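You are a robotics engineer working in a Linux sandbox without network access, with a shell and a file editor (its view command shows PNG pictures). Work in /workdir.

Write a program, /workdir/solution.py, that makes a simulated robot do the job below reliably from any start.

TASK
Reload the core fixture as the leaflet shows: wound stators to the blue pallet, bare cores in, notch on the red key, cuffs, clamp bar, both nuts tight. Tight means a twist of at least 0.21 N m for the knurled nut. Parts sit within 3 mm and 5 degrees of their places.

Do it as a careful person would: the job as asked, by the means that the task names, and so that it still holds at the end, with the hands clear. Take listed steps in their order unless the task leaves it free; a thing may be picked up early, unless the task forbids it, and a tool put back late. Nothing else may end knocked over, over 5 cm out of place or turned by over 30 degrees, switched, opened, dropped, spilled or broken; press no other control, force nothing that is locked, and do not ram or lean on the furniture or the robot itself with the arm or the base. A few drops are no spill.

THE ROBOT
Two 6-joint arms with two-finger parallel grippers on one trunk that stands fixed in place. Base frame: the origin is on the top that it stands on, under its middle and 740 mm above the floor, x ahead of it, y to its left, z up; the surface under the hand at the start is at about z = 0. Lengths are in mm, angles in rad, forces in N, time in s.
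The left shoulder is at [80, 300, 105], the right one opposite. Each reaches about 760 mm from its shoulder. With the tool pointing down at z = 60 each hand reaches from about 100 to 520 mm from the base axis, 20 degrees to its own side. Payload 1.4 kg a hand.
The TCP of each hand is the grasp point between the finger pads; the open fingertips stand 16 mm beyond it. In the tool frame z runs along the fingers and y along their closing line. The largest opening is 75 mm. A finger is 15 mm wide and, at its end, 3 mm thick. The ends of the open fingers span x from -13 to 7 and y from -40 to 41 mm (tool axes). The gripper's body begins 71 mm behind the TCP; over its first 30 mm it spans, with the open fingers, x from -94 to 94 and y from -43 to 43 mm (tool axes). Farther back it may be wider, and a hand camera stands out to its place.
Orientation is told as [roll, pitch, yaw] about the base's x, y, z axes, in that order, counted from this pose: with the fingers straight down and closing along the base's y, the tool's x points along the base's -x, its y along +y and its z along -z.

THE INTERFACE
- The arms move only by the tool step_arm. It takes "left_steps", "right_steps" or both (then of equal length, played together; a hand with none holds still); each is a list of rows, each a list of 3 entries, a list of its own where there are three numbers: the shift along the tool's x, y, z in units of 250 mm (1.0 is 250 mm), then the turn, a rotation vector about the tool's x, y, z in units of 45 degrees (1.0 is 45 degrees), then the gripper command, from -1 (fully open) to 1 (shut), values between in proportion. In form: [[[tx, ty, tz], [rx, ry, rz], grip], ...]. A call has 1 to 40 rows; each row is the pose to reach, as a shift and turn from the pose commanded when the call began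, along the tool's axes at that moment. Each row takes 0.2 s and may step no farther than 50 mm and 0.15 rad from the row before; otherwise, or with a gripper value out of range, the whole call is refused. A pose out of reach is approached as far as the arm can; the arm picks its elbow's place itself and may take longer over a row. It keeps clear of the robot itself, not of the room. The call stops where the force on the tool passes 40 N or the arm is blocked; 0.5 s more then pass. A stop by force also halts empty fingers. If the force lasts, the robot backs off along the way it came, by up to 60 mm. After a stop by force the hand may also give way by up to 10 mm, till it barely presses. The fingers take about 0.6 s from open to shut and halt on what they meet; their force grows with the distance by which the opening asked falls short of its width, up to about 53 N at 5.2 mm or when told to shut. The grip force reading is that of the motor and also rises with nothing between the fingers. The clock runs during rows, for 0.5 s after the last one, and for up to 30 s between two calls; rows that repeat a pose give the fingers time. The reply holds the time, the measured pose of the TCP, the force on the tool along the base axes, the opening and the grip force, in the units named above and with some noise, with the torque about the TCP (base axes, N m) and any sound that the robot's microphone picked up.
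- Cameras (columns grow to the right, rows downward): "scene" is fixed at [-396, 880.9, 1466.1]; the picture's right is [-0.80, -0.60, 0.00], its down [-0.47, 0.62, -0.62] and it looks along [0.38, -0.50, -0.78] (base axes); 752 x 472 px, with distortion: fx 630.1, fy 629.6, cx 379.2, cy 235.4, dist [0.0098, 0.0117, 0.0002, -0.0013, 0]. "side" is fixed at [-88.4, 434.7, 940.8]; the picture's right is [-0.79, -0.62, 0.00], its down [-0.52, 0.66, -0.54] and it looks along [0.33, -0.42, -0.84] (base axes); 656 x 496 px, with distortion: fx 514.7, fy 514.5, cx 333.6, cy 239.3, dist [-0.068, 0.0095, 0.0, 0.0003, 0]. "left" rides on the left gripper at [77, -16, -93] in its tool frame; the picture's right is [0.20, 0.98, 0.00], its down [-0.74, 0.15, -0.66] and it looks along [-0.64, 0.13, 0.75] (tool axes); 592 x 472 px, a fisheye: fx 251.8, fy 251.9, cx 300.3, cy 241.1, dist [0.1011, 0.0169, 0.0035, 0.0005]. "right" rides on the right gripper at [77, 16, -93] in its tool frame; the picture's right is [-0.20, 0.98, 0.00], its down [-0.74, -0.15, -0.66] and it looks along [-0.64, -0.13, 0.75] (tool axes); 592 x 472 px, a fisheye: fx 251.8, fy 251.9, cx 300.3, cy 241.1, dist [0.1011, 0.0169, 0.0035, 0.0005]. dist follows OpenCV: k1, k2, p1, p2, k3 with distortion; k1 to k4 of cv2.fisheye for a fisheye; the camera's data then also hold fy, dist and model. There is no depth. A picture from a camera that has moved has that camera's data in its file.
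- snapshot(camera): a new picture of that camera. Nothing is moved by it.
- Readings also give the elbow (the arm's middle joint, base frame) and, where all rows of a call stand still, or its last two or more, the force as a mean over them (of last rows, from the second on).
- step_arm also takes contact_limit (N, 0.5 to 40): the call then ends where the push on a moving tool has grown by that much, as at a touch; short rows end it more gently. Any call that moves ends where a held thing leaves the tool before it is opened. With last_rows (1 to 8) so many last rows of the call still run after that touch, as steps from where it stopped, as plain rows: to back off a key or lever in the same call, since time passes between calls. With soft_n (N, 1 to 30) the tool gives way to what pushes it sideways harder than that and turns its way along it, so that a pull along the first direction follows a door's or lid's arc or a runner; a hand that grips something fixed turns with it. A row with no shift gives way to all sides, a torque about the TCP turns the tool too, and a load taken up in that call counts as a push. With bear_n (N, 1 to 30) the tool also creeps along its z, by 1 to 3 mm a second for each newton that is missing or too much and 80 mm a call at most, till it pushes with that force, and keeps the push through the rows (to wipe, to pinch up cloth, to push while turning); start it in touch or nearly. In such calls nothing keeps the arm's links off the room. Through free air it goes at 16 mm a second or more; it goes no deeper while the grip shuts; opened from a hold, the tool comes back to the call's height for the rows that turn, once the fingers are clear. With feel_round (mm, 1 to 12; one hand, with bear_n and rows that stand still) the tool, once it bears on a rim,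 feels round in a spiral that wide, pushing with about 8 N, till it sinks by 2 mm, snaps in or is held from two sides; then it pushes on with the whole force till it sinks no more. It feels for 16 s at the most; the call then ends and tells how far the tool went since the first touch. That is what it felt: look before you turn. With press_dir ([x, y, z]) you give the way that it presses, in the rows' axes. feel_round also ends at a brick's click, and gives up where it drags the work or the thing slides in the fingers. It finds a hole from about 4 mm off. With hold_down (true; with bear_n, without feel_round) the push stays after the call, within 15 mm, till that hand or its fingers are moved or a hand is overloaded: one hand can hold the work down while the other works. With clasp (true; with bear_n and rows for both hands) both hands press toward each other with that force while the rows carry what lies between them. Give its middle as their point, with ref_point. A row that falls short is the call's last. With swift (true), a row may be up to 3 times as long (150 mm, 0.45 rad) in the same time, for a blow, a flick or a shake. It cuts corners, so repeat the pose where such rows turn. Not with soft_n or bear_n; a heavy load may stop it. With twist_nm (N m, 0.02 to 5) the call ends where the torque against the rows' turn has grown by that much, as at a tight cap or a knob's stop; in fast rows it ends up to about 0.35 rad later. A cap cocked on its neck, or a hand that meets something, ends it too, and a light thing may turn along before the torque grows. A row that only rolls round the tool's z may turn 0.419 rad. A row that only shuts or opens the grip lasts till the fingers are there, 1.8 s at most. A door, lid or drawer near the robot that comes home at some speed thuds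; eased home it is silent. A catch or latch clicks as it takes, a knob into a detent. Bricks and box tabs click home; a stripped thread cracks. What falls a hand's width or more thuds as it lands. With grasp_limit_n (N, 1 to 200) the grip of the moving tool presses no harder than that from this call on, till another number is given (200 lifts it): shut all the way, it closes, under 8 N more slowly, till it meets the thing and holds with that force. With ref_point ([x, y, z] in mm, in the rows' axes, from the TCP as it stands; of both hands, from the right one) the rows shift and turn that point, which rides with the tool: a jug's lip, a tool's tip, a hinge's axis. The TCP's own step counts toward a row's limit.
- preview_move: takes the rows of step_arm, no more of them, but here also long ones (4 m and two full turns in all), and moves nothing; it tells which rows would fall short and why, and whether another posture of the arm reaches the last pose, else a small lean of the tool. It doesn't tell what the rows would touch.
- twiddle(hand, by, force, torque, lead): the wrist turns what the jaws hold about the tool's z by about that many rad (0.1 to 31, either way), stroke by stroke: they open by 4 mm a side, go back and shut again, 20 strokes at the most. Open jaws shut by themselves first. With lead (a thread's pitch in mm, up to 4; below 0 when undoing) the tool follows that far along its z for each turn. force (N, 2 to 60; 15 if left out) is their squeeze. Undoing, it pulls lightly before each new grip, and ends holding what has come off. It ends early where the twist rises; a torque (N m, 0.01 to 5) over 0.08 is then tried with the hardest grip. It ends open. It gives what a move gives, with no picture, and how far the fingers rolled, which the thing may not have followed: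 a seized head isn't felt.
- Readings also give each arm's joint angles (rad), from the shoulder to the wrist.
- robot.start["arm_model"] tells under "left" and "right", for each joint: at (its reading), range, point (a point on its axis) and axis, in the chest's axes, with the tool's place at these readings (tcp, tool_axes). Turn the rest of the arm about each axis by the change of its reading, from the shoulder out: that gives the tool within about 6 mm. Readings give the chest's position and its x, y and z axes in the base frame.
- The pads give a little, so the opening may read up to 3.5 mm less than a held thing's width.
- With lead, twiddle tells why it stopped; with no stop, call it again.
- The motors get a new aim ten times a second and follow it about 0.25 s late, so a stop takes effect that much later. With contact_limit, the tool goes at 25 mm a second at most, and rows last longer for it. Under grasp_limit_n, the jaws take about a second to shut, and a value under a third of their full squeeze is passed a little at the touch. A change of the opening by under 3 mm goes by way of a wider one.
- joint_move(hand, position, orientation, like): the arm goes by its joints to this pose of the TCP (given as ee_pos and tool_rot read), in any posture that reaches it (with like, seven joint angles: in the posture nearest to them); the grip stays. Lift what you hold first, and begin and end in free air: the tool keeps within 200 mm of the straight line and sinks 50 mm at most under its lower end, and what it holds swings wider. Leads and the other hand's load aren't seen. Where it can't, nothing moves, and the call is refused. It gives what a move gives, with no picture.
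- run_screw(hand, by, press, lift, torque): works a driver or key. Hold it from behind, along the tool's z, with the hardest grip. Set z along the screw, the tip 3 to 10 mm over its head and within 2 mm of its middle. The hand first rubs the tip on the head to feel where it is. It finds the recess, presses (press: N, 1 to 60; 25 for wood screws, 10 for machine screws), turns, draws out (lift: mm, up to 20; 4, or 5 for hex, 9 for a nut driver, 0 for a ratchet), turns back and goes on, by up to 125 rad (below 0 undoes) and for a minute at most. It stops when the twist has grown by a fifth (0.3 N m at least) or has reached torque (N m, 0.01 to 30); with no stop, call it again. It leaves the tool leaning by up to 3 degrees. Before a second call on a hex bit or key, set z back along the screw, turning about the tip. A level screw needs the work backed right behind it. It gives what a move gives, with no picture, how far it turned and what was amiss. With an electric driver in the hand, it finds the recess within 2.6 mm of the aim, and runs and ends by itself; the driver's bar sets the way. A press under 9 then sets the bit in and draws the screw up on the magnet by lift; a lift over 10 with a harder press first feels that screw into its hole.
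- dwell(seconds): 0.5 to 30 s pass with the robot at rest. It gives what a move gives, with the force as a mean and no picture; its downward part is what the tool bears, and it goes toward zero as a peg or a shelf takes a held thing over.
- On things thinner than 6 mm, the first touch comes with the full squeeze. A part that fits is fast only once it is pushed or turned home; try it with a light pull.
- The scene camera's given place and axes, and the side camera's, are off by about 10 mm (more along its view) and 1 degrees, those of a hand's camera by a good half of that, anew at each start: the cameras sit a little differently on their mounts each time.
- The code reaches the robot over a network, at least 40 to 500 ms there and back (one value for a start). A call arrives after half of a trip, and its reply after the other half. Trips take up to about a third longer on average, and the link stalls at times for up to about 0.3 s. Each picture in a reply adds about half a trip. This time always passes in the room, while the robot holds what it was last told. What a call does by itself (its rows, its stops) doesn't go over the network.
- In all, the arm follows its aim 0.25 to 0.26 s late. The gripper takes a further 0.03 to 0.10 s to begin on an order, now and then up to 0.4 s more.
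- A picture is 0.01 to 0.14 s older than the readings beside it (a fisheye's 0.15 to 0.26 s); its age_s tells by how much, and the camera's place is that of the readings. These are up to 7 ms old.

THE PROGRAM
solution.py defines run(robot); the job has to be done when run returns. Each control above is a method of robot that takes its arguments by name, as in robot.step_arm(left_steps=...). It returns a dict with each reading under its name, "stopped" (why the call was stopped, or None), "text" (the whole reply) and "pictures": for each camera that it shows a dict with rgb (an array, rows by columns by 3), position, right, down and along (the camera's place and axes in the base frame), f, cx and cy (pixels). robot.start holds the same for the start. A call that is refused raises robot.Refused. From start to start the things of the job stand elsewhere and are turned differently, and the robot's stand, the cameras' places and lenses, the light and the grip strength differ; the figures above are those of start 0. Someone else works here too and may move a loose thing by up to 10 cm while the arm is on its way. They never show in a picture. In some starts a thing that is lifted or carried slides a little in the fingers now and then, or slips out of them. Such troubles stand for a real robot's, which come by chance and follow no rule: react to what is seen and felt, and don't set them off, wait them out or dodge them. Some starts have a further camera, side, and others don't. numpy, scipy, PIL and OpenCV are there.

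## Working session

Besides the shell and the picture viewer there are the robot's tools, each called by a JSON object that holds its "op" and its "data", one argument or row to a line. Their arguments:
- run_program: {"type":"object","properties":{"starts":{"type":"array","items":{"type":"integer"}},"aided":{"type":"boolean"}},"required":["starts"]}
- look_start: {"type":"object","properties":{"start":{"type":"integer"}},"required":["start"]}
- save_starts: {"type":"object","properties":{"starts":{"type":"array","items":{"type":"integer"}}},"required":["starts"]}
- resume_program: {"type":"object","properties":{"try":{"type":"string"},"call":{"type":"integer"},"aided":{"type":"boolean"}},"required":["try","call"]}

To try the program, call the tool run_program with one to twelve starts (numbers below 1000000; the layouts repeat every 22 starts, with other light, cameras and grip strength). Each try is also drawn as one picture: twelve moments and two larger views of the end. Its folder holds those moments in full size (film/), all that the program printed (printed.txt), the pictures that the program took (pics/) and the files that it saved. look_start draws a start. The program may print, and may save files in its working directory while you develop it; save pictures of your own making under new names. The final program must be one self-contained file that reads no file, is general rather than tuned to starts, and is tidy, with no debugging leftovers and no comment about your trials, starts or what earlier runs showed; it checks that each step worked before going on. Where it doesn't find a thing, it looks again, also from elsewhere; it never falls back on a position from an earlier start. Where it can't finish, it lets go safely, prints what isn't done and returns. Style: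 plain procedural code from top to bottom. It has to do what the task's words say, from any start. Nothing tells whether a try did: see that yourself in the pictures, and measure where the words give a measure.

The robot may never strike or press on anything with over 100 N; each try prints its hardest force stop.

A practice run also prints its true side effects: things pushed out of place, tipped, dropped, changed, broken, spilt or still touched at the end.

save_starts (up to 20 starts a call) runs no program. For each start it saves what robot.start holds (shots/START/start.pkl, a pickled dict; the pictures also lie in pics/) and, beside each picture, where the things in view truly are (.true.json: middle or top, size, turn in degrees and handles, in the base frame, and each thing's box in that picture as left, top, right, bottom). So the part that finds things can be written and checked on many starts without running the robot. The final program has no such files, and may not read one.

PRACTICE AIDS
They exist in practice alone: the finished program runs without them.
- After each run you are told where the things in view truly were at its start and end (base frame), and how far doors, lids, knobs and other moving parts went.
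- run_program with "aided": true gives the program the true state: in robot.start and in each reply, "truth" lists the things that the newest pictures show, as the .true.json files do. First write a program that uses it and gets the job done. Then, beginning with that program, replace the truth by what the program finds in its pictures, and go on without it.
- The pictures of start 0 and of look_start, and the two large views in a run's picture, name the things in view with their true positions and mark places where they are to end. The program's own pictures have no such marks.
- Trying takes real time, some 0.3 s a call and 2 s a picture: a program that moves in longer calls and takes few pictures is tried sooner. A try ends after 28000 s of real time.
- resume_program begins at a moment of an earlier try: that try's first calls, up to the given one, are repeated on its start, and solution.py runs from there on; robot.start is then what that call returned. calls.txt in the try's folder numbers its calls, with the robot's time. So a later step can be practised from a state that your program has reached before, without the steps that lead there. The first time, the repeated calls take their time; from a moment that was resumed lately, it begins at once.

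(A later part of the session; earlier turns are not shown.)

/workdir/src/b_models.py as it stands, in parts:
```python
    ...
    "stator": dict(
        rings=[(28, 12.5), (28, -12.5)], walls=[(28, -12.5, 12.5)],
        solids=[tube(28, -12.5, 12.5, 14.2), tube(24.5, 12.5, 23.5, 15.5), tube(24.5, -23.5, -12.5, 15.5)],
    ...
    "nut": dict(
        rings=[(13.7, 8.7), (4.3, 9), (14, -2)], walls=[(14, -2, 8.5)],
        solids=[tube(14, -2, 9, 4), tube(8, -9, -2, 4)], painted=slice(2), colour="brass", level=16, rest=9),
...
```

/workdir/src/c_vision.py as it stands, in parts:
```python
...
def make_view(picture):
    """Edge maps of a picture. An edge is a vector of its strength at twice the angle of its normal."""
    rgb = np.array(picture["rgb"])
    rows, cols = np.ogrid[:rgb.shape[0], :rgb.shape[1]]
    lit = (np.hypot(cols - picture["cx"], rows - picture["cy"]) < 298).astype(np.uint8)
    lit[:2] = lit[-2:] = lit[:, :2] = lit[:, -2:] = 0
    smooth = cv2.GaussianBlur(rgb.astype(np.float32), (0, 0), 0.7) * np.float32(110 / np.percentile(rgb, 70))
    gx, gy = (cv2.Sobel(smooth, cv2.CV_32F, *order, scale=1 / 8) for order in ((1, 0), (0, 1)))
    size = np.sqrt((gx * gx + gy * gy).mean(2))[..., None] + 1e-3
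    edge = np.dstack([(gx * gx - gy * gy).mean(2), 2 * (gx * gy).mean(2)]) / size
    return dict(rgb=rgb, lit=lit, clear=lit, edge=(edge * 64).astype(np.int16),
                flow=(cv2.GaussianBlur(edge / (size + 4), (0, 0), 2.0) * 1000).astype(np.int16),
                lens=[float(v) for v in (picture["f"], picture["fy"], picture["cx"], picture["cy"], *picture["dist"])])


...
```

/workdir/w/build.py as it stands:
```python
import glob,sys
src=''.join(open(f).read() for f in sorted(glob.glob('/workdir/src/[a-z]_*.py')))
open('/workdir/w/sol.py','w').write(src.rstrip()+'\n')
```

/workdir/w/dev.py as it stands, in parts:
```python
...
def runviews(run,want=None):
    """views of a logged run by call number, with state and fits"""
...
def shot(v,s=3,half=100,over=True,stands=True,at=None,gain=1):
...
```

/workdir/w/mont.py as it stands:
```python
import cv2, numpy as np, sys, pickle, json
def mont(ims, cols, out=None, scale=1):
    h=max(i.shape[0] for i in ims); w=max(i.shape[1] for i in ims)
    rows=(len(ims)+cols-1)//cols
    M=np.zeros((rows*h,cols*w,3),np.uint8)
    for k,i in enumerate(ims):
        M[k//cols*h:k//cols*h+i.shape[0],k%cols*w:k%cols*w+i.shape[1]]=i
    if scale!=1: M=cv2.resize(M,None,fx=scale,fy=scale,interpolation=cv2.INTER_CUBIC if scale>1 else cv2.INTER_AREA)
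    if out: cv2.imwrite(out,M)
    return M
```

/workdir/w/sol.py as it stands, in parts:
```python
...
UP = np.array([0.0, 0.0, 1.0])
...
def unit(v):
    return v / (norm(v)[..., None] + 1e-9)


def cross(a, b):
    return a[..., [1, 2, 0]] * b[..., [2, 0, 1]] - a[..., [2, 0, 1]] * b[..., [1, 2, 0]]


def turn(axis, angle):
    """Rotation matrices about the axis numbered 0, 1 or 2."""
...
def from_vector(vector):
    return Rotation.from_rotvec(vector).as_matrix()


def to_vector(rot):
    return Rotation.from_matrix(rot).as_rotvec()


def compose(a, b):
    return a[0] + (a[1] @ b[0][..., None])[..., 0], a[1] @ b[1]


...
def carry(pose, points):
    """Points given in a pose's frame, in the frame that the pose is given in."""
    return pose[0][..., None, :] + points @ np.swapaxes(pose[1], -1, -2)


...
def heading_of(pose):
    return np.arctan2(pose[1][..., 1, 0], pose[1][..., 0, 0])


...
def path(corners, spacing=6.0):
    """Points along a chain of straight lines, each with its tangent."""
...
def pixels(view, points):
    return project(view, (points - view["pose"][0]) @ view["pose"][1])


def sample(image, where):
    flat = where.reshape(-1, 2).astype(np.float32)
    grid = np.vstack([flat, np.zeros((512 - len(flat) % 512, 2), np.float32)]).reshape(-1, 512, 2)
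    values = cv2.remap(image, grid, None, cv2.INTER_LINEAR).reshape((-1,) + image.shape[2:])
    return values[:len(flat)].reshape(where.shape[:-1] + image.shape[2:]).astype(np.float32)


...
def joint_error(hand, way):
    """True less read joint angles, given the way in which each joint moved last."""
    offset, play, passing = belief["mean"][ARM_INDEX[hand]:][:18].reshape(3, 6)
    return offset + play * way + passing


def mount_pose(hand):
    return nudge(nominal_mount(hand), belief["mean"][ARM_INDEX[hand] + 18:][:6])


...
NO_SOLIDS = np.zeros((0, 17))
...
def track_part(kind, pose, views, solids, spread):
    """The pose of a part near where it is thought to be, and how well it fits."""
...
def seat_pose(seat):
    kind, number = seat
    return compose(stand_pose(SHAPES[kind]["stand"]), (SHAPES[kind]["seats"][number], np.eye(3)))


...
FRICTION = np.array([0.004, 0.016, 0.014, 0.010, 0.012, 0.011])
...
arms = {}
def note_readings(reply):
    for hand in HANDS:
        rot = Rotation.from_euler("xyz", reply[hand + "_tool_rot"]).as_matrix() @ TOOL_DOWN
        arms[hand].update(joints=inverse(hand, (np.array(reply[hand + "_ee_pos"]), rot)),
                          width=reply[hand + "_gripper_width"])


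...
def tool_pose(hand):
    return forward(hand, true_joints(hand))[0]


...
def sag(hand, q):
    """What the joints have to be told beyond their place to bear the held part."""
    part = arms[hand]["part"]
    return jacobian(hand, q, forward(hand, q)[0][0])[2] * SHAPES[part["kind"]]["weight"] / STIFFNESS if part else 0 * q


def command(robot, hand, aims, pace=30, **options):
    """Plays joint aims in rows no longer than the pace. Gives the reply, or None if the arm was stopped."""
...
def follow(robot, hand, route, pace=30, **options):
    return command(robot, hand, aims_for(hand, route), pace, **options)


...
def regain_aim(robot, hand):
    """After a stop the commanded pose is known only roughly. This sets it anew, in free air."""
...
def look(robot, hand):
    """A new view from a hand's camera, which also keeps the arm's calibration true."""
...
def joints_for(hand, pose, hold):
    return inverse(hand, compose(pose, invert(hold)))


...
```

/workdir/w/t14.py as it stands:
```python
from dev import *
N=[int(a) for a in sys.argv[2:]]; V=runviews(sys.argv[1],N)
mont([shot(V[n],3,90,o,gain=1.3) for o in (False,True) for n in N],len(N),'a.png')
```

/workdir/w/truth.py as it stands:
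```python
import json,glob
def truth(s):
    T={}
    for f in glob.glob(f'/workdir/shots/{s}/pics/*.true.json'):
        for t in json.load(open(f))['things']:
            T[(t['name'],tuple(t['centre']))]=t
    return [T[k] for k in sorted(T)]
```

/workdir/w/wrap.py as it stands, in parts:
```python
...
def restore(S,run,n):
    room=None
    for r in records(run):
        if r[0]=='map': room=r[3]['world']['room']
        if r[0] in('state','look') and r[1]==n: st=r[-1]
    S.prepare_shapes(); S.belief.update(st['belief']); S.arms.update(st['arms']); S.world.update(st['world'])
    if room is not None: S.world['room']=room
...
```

View /workdir/w/a.png

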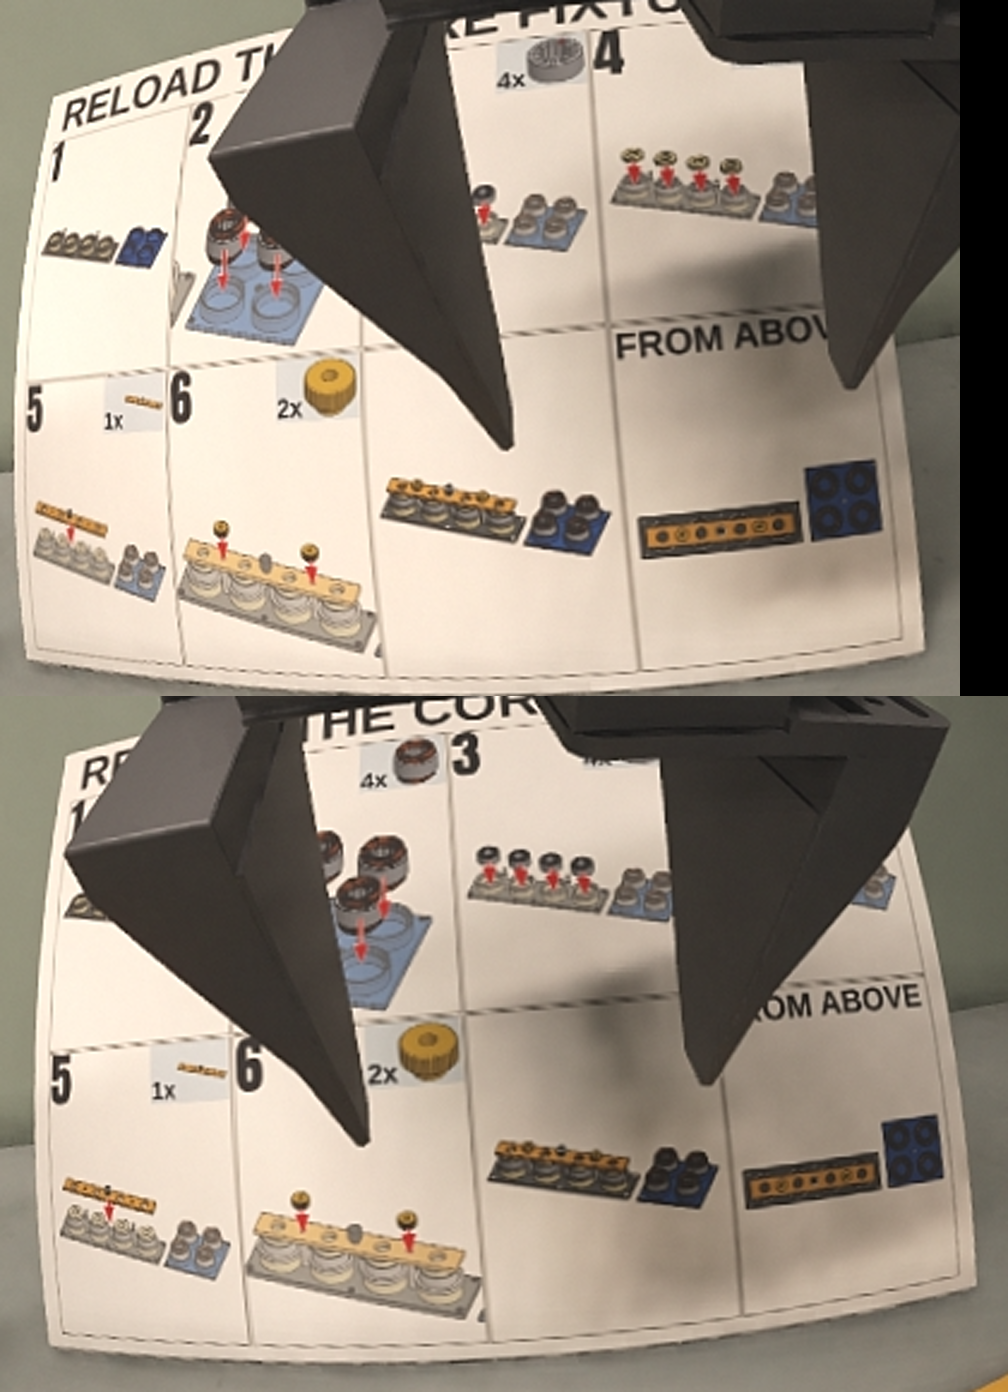

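```bash
cd /workdir; sed -n '1,4p;66,72p' runs/012_start0/calls.txt | cut -c1-160
cat > solution.py <<'E'
import os, sys, shutil
os.environ['OPENBLAS_NUM_THREADS']='1'
sys.path.insert(0,'/workdir/w')
import sol, wrap, numpy as np
from sol import *
N=68; SEAT=('stator',3); HAND='right'; ENTRY=12; Z=1.2
def work(L):
    hand=HAND; arm=arms[hand]; wrap.restore(sol,'012_start0',N); 
E
cat > w/ins.py <<'E'
import sol, wrap, numpy as np
from sol import *
def experiment(robot,N,SEAT,hand,ENTRY,Z,names,offs):
  wrap.restore(sol,'012_start0',N)
  def work(L):
    arm=arms[hand]; q0=arm['joints']; note_readings(robot.start); L.say('joint diff',(arm['joints']-q0)*1e3)
    now=compose(tool_pose(hand),arm['hold']); seat=seat_pose(SEAT); G=(seat[0]+Z*UP, turn(2,heading_of(now)) if SEAT[0]!='core' else seat[1])
    tool=tool_pose(hand)[1]; ex=unit(tool[:,0]*[1,1,0]); ey=cross(UP,ex)
    def J(h,off=np.zeros(3),tilt=np.zeros(3)): return joints_for(hand,(G[0]+h*UP+off,from_vector(tilt)@G[1]),arm['hold'])
    def rel():
        now=compose(tool_pose(hand),arm['hold']); return now[0]-G[0],np.degrees(to_vector(now[1]@G[1].T))
    def raw(q): return q-joint_error(hand,arm['way'])+FRICTION*arm['way']*[0,1,1,0,0,0]+sag(hand,q)
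    def plain(o): follow(L,hand,[J(ENTRY+4,o)],8); return follow(L,hand,[J(-3,o)],4)
    def feel(o,r=4,n=8):
        follow(L,hand,[J(ENTRY+4,o)],8); follow(L,hand,[J(ENTRY-2,o)],4)
        d=(tool_pose(hand)[1].T@-UP).tolist(); rep=command(L,hand,[arm['aim']],bear_n=n,feel_round=r,press_dir=d)
        arm.update(aim=arm['joints']+sag(hand,arm['joints']),adrift=True); return rep
    def feel10(o): return feel(o,10,5)
    def helix(o,th=0.0,rho=8):
        t=ey*th; follow(L,hand,[J(ENTRY+7,o,t)],8); follow(L,hand,[J(ENTRY+4,o,t)],8); A=[]
        for k in range(32):
            a=k*np.pi/4; A.append(raw(J(ENTRY+4-8*k/31,o+rho*(np.cos(a)*ex+np.sin(a)*ey),t)))
        for k in range(6):
            a=k*np.pi/4; s=1-(k+1)/6; A.append(raw(J(-3+(ENTRY-1)*s,o+s*rho*(np.cos(a)*ex+np.sin(a)*ey),t*s)))
        return command(L,hand,A)
    def helixt(o): return helix(o,0.08)
    def tilt(o,th=0.15):
        t=ey*th  # low side is +ex
        follow(L,hand,[J(ENTRY+9,o-4*ex,t)],8); follow(L,hand,[J(ENTRY+0.5,o-4*ex,t)],4)
        return command(L,hand,[raw(J(ENTRY,o+10*ex,t)),raw(J(ENTRY-3,o+10*ex,t/2)),raw(J(ENTRY-6,o+8*ex)),raw(J(-3,o+2*ex))],3)
    S=locals()
    for name in names:
        for x,y in offs:
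            o=x*ex+y*ey; follow(L,hand,[J(ENTRY+14)],8)
            if arm['adrift']: regain_aim(L,hand)
            follow(L,hand,[J(ENTRY+22,o)],8); r=S[name](o); p,a=rel()
            L.say(name,(x,y),'->',np.array([p@ex,p@ey,p[2]]),a,'F',None if r is None else np.array(r[hand+'_contact_force']),'w',arm['width'])
        follow(L,hand,[J(ENTRY+14)],8); v=look(L,hand); h,s=track_part(SEAT[0],arm['hold'],[dict(v,pose=mount_pose(hand),clear=v['lit'])],NO_SOLIDS,(3,1.5,3,.03,.08,.05))
        L.say('hold change',h[0]-arm['hold'][0],np.degrees(to_vector(h[1]@arm['hold'][1].T)),'%.2f'%s)
        if s>.3: arm['hold']=h
  L=wrap.Log(robot,sol,N)
  import traceback
  try: work(L)
  except Exception: L.say(traceback.format_exc())
E
cat > solution.py <<'E'
import os, sys
os.environ['OPENBLAS_NUM_THREADS']='1'
sys.path.insert(0,'/workdir/w')
import ins
def run(robot):
    ins.experiment(robot,68,('stator',3),'right',12,1.0,['plain','feel','helix','helixt','tilt'],[(0,0),(3,0),(-3,0),(0,3),(0,-3)])
E
cd w; python build.py
```

```text
1 1.7 s step_arm
2 2.6 s joint_move
3 5.4 s step_arm
4 6.9 s step_arm
66 150.2 s snapshot
67 152.7 s step_arm
68 152.9 s snapshot
69 154.4 s step_arm
70 155.4 s step_arm
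71 156.5 s step_arm
72 157.6 s step_arm
```

{"op": "resume_program", "data": {
  "try": "012_start0",
  "call": 68
}}

```text
start 0: the program ran to its end; ended at 496 s after 135 calls; force stops 0; side effects: fx wound is still touched; picture: runs/014_start0/film.png
truly, at the start (base frame, mm): small wound stator middle [166.0, -111.0, 25.0], turned 169.0 degrees; small bare core middle [286.0, 208.0, 17.0], turned -22.0 degrees; nylon cuff middle [326.0, 52.0, 9.0], turned -103.0 degrees; small wound stator middle [342.0, -258.0, 29.0], turned 70.0 degrees; small bare core middle [95.0, 128.0, 13.0], turned -107.0 degrees; nylon cuff middle [334.0, -27.0, 9.0], turned 13.0 degrees; small wound stator middle [466.0, -348.0, 25.0], turned 11.0 degrees; small bare core middle [474.0, 251.0, 13.0], turned -158.0 degrees; nylon cuff middle [345.0, -202.0, 9.0], turned 145.0 degrees; small wound stator middle [350.0, -143.0, 25.0], turned -112.0 degrees; small bare core middle [189.0, 341.0, 13.0], turned 109.0 degrees; nylon cuff middle [151.0, -11.0, 9.0], turned -58.0 degrees; clamp bar middle [431.0, -88.0, 16.0], turned -88.0 degrees; knurled nut middle [189.0, -289.0, 9.0], turned 167.0 degrees; knurled nut middle [512.0, -359.0, 9.0], turned 128.0 degrees; mandrel nut middle [390.0, 445.0, 12.0], turned -90.0 degrees
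truly, at the end (base frame, mm): small wound stator middle [237.0, -314.0, 58.0], turned 47.0 degrees; small bare core middle [286.0, 208.0, 17.0], turned -22.0 degrees; nylon cuff middle [326.0, 52.0, 9.0], turned -103.0 degrees; small wound stator middle [319.0, -316.0, 35.0], turned 38.0 degrees; small bare core middle [95.0, 128.0, 13.0], turned -107.0 degrees; nylon cuff middle [334.0, -27.0, 9.0], turned 13.0 degrees; small wound stator middle [466.0, -348.0, 25.0], turned 11.0 degrees; small bare core middle [474.0, 251.0, 13.0], turned -158.0 degrees; nylon cuff middle [345.0, -202.0, 9.0], turned 145.0 degrees; small wound stator middle [350.0, -143.0, 25.0], turned -112.0 degrees; small bare core middle [189.0, 341.0, 13.0], turned 109.0 degrees; nylon cuff middle [151.0, -11.0, 9.0], turned -58.0 degrees; clamp bar middle [431.0, -88.0, 16.0], turned -88.0 degrees; knurled nut middle [189.0, -289.0, 9.0], turned 167.0 degrees; knurled nut middle [512.0, -359.0, 9.0], turned 128.0 degrees; blue pole middle [239.0, 473.0, 25.0], turned 180.0 degrees
```

```bash
cd /workdir; d=$(ls -d runs/* | tail -1); echo $d; cut -c1-260 $d/trace.txt
```

```text
runs/014_start0
[68] joint diff [ 0.1  3.7 -6.5  6.4  0.6  0.3]
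[72] plain (0, 0) -> [-4.5 -0.4  8.3] [-0.4 -0.7  0.5] F [-0.6 -2.6 15.3] w 55.4
[76] plain (3, 0) -> [-2.6 -0.3 10.7] [-0.7 -1.  -0.4] F [ 1.5 -2.2 18. ] w 55.4
[80] plain (-3, 0) -> [-3.3 -0.4 10.3] [ 0.1 -0.5  0.1] F [ 1.1  0.1 17.1] w 55.2
[84] plain (0, 3) -> [-3.9 -0.1 10.1] [ 0.3 -1.1  0.2] F [ 1.1  0.9 15.3] w 55.2
[88] plain (0, -3) -> [-5.5 -0.6  8.8] [-1.4 -0.8 -0.1] F [-0.3 -2.  14.8] w 55.7
[90] hold change [ 0.7  0.  -0.6] [ 0.8 17.6 -1.8] 0.63
[95] step_arm the right tool went since the first touch: [2.2, 0.0, -4.3]
[95] feel (0, 0) -> [-3.2 -2.6  6.6] [-3.6 -1.   0.2] F [-3.3 -3.4  8. ] w 55.4
[101] STOPPED step_arm stopped in row 2 (right hand): it sank and bears again, or is held from two sides; the commanded pose is now the measured one
[101] step_arm the right tool went since the first touch: [3.3, -1.9, -9.1] | stopped in row 2 (right hand): it sank and bears again, or is held from two sides; the commanded pose is now the measured one
[101] feel (3, 0) -> [-3.5 -0.1  6.4] [-1.3 -2.6 -0.4] F None w 55.4
[107] step_arm the right tool went since the first touch: [-1.9, -0.2, -4.3]
[107] feel (-3, 0) -> [-2.3  1.2  3.9] [ 2.8 -0.7  1.5] F [0.7 2.8 3.4] w 55.4
[113] step_arm the right tool went since the first touch: [-1.0, 0.3, -0.3]
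[113] feel (0, 3) -> [ 0.5  1.5 11.7] [-1.  -2.3 -0. ] F [-2.6 -1.   7.2] w 55.4
[119] step_arm the right tool went since the first touch: [-0.2, 0.9, 0.6]
[119] feel (0, -3) -> [ 1.  -2.2 11.8] [-2.1 -0.7 -0.6] F [-4.9  0.   6.7] w 55.4
[121] hold change [-2.3 -1.9  5.8] [ 1.2  4.8 -0.7] 0.46
[127] helix (0, 0) -> [-2.4  1.3  7.4] [-0.4 -1.1 -0.1] F [-4.2 -0.6 10. ] w 55.4
[132] helix (3, 0) -> [-4.8  1.9  5.8] [-1.1 -1.5 -0.8] F [-1.6 -2.   7.7] w 55.4
[137] helix (-3, 0) -> [-7.6  1.3  4.6] [-0.7 -0.6 -0.5] F [-2.2 -2.6  7.7] w 55.4
[142] helix (0, 3) -> [-6.6  1.3  6.5] [-0.1 -2.4 -0.1] F [ 0.  -1.7  3.1] w 55.4
[147] helix (0, -3) -> [-7.4  1.2  5.2] [-1.6 -1.2 -0.9] F [-2.3 -2.8  6.8] w 55.4
[149] hold change [ 1.7  0.8 -3.5] [-0.2 11.7 -0.1] 0.51
[154] helixt (0, 0) -> [-3.2  2.3 -1.9] [-1.3 -0.8 -0.6] F [-4.9  1.3  4.2] w 55.4
[159] helixt (3, 0) -> [-2.5  1.9 -1.7] [-1.4 -1.  -1.1] F [-1.2  0.2 -1. ] w 55.5
[164] helixt (-3, 0) -> [-4.2  1.8 -1.5] [-0.6 -0.7 -0.3] F [-6.4  3.7  4.7] w 55.5
[169] helixt (0, 3) -> [-3.5  2.1 -1.2] [-0.5 -1.1 -0.6] F [-2.3  2.1  1.6] w 55.5
[174] helixt (0, -3) -> [-2.5  1.2 -2.4] [-1.9 -0.3 -0.6] F [-4.6  2.   3.8] w 55.5
[176] hold change [ 0.7  0.9 -2.5] [-0.7  1.5  0.7] 0.60
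[181] tilt (0, 0) -> [-0.2  0.6  0.9] [-0.4 -1.  -0.9] F [-0.1  0.7 -0.9] w 55.5
[186] tilt (3, 0) -> [0.2 0.4 1.2] [-1.  -1.1 -1.2] F [ 0.8  1.2 -0.5] w 55.5
[191] tilt (-3, 0) -> [-1.6  1.5 -0.9] [-0.8 -0.  -0.4] F [-5.1  4.3  4.9] w 55.5
[196] tilt (0, 3) -> [-0.5  0.8 -0.5] [ 0.2 -1.2 -0.5] F [-0.7  2.5  1. ] w 55.5
[201] tilt (0, -3) -> [-0.9  0.8 -0.9] [-1.4 -0.1 -0.9] F [-3.5  2.8  2.9] w 55.5
[203] hold change [-0.  -0.   0.4] [ 0.   1.2 -0. ] 0.62
```

```bash
cd /workdir
python - <<'E'
import re
p='src/c_vision.py'; s=open(p).read()
s=s.replace("""    smooth = cv2.GaussianBlur(rgb.astype(np.float32), (0, 0), 0.7) * np.float32(110 / np.percentile(rgb, 70))
    gx, gy = (cv2.Sobel(smooth, cv2.CV_32F, *order, scale=1 / 8) for order in ((1, 0), (0, 1)))
""","""    smooth = cv2.GaussianBlur(rgb.astype(np.float32), (0, 0), 0.7)
    gain = 150 / (cv2.GaussianBlur(smooth.mean(2), (0, 0), 2)[..., None] + 55)
    gx, gy = (gain * cv2.Sobel(smooth, cv2.CV_32F, *order, scale=1 / 8) for order in ((1, 0), (0, 1)))
""")
open(p,'w').write(s)
p='src/b_models.py'; s=open(p).read()
s=s.replace("rings=[(28, 12.5), (28, -12.5)], walls","rings=[(28, 12.5), (28, -12.5), (14.2, -12.5)], walls")
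s=s.replace("rings=[(13.7, 8.7), (4.3, 9), (14, -2)]","rings=[(13.05, 9), (4.1, 9), (14, -2)]")
open(p,'w').write(s)
E
cd w; python t14.py 012_start0 121 127 161 192 280 284
```

```text
(no output)
```

View /workdir/w/a.png

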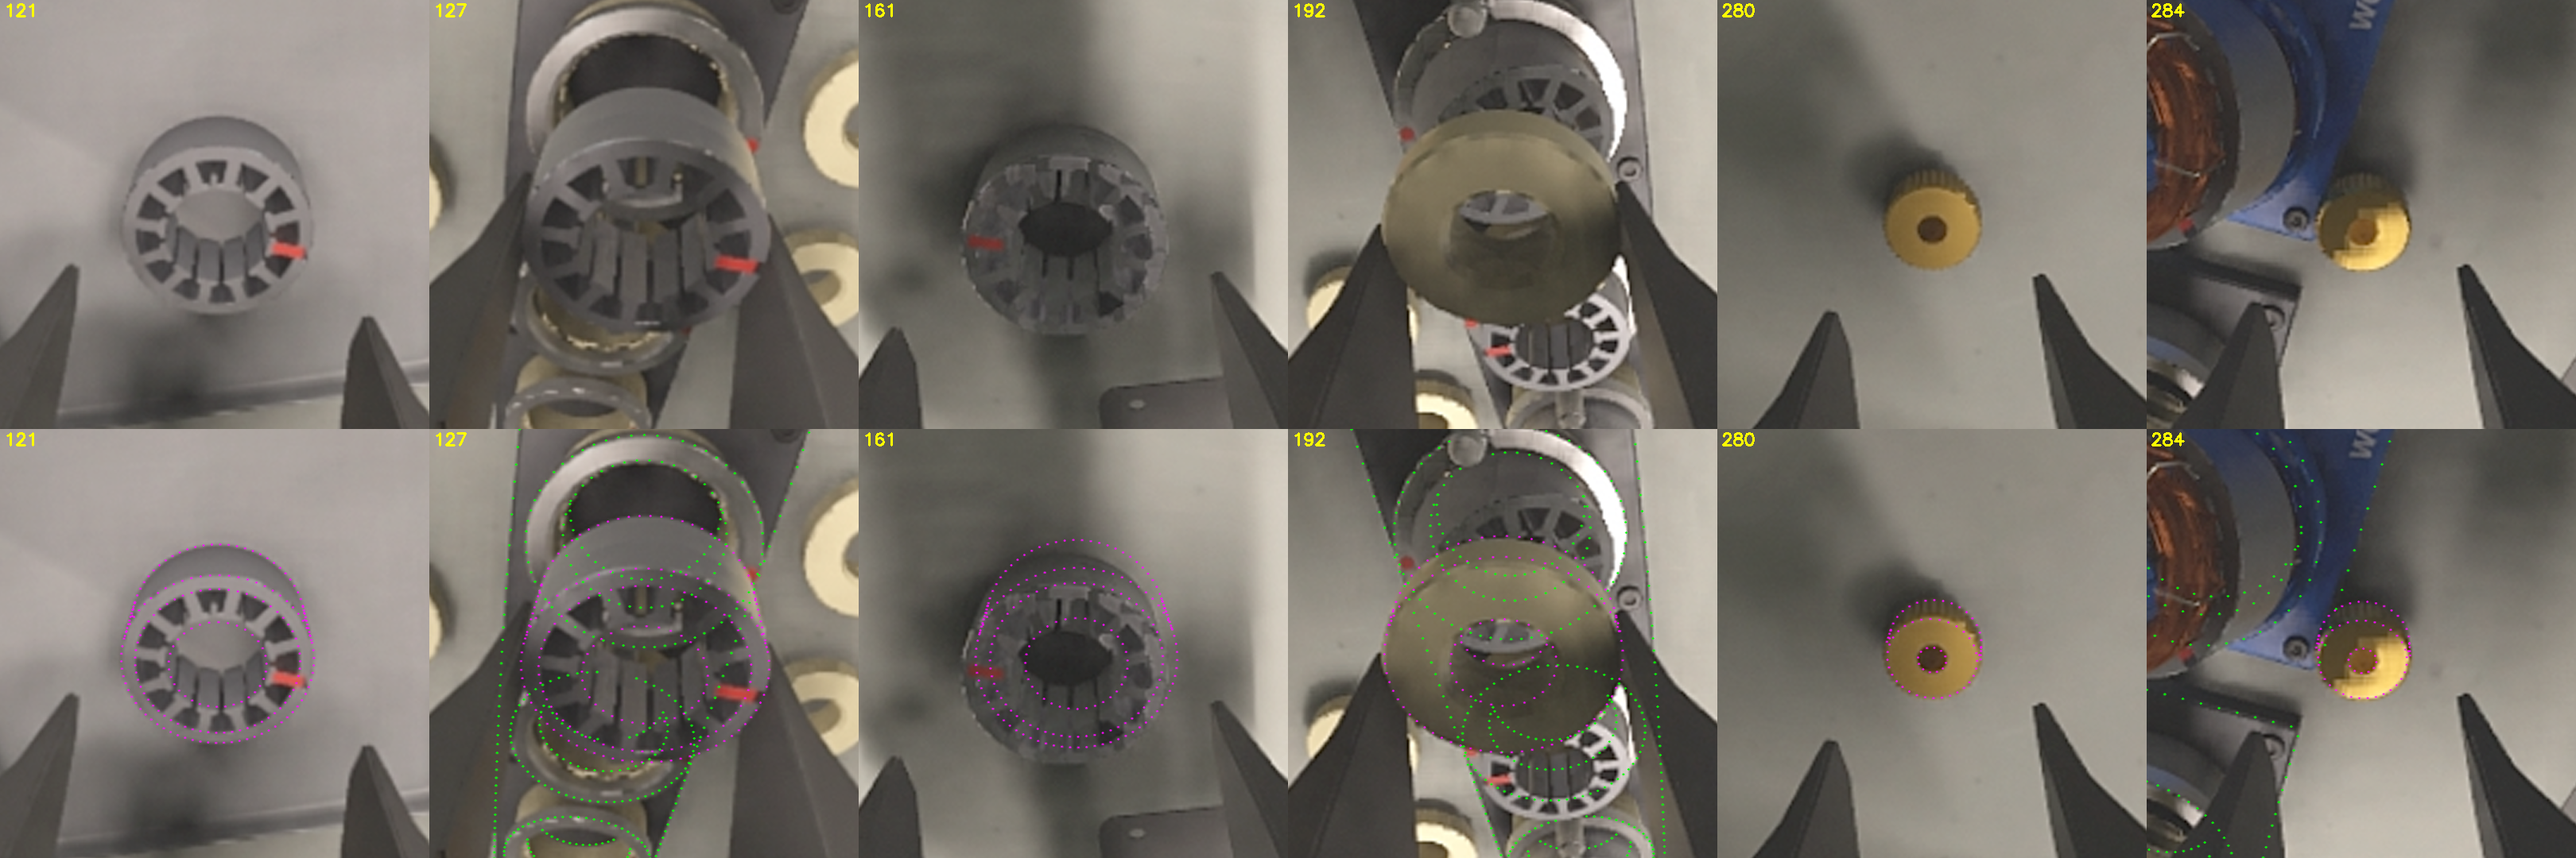

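```bash
cd /workdir/w; cat > t22.py <<'E'
from dev import *
ims=[]
for run,N in (('012_start0',[42,59,80,100,57,118]),('012_start21',None)):
    V=runviews(run,N or list(range(40,110)))
    k=0
    for n,v in V.items():
        if v['fits'] and v['fits'][0][0]=='stator' and not v['fits'][0][3] and k<6: ims.append(shot(v,3,55,False)); k+=1
mont(ims,6,'a.png')
E
python t22.py
```

```text
(no output)
```

View /workdir/w/a.png

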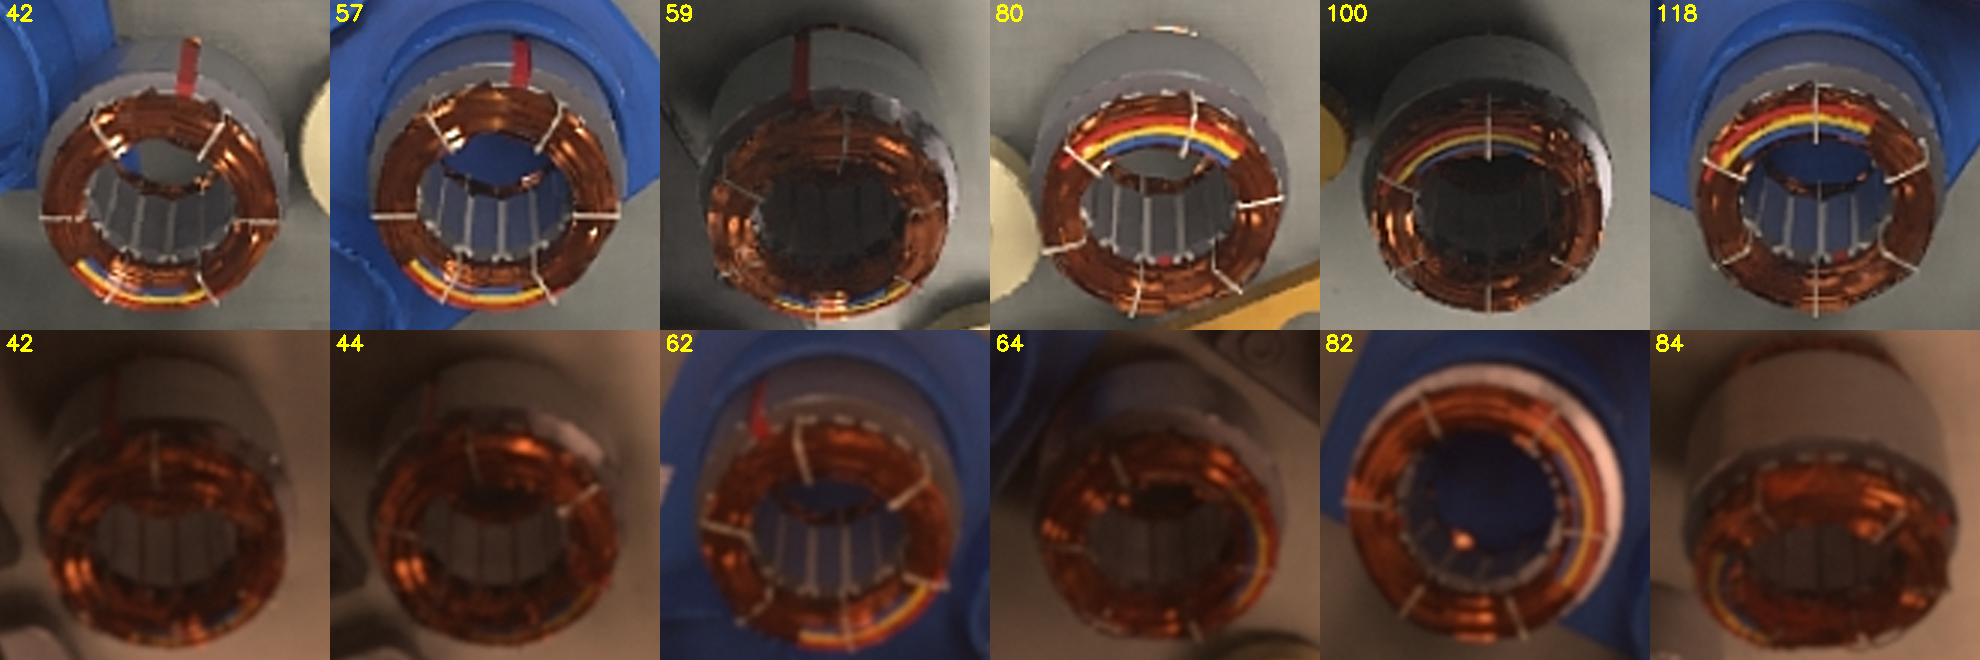

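```bash
cd /workdir/w; cat > t23.py <<'E'
from dev import *
def leads(pose,view,w):
    angles,radii=np.radians(np.arange(0,360,5)),np.arange(15.5,24,0.5)
    P=np.stack([np.outer(np.cos(angles),radii),np.outer(np.sin(angles),radii),np.full((72,len(radii)),23.5)],-1)
    spots=pixels(view,carry(pose,P.reshape(-1,3))).reshape(72,-1,2)
    L=np.log(sample(view['rgb'],spots)+8)
    Y=L@w; f=(Y[:,4:]-Y[:,:-4])*sample(view['clear'],spots)[:,2:-2]
    from scipy.ndimage import uniform_filter1d, minimum_filter1d, median_filter
    return median_filter(f,(13,1),mode='wrap').max(1)
for run in ('012_start0','012_start21'):
    V=runviews(run,list(range(40,120)))
    for n,v in V.items():
        if v['fits'] and v['fits'][0][0]=='stator':
            k,pose,s,held=v['fits'][0]
            if held: pose=compose(v['tool'],pose); v['clear']=v['lit']
            o=[]
            for w in ([0,1,-1],[-.5,1.5,-1],[-1,2,-1]):
                f=leads(pose,v,np.array(w)); i=f.argmax(); o.append('%.2f/%.2f'%(f.max(),np.roll(f,-i)[18:54].max()))
            print(run[-2:],n,int(held),'%.2f'%s,*o)
E
python t23.py
```

```text
t0 42 0 0.59 0.72/0.28 0.64/0.09 0.61/0.08
t0 48 1 0.58 0.99/0.50 0.81/0.26 0.67/0.19
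t0 50 1 0.63 1.00/0.45 0.81/0.28 0.73/0.16
t0 57 0 0.61 0.86/0.64 0.70/0.38 0.60/0.23
t0 59 0 0.43 0.50/0.16 0.42/0.08 0.35/0.05
t0 66 1 0.68 0.61/0.36 0.49/0.18 0.44/0.12
t0 68 1 0.70 0.62/0.39 0.50/0.20 0.52/0.12
t0 78 0 0.70 0.28/0.27 0.31/0.19 0.36/0.09
t0 80 0 0.53 1.10/0.18 0.94/0.08 0.79/0.12
t0 86 1 0.72 1.33/0.15 1.09/0.09 0.85/0.14
t0 88 1 0.73 1.34/0.11 1.11/0.09 0.89/0.14
t0 98 0 0.79 0.76/0.17 0.62/0.05 0.49/0.10
t0 100 0 0.67 0.62/0.10 0.57/0.07 0.54/0.10
t0 106 1 0.65 1.40/0.14 1.11/0.11 0.88/0.13
t0 108 1 0.69 1.33/0.13 1.03/0.12 0.84/0.15
t0 118 0 0.70 1.08/0.18 0.89/0.10 0.73/0.12
21 42 0 0.48 0.27/0.17 0.26/0.08 0.23/0.04
21 44 0 0.35 0.28/0.13 0.30/0.06 0.31/0.05
21 50 1 0.56 0.50/0.23 0.48/0.11 0.47/0.08
21 52 1 0.58 0.51/0.32 0.52/0.15 0.50/0.07
21 62 0 0.62 0.54/0.33 0.56/0.20 0.58/0.15
21 64 0 0.48 0.65/0.15 0.56/0.06 0.54/0.10
21 70 1 0.56 1.12/0.25 0.96/0.15 0.84/0.10
21 72 1 0.61 1.21/0.26 1.06/0.14 0.88/0.12
21 82 0 0.82 0.67/0.55 0.64/0.40 0.61/0.20
21 84 0 0.73 0.46/0.16 0.47/0.09 0.48/0.13
21 92 1 0.43 0.11/0.04 0.08/0.05 0.09/0.06
21 94 1 0.30 0.10/0.04 0.09/0.06 0.10/0.08
21 104 0 0.65 0.22/0.03 0.22/0.03 0.21/0.06
```

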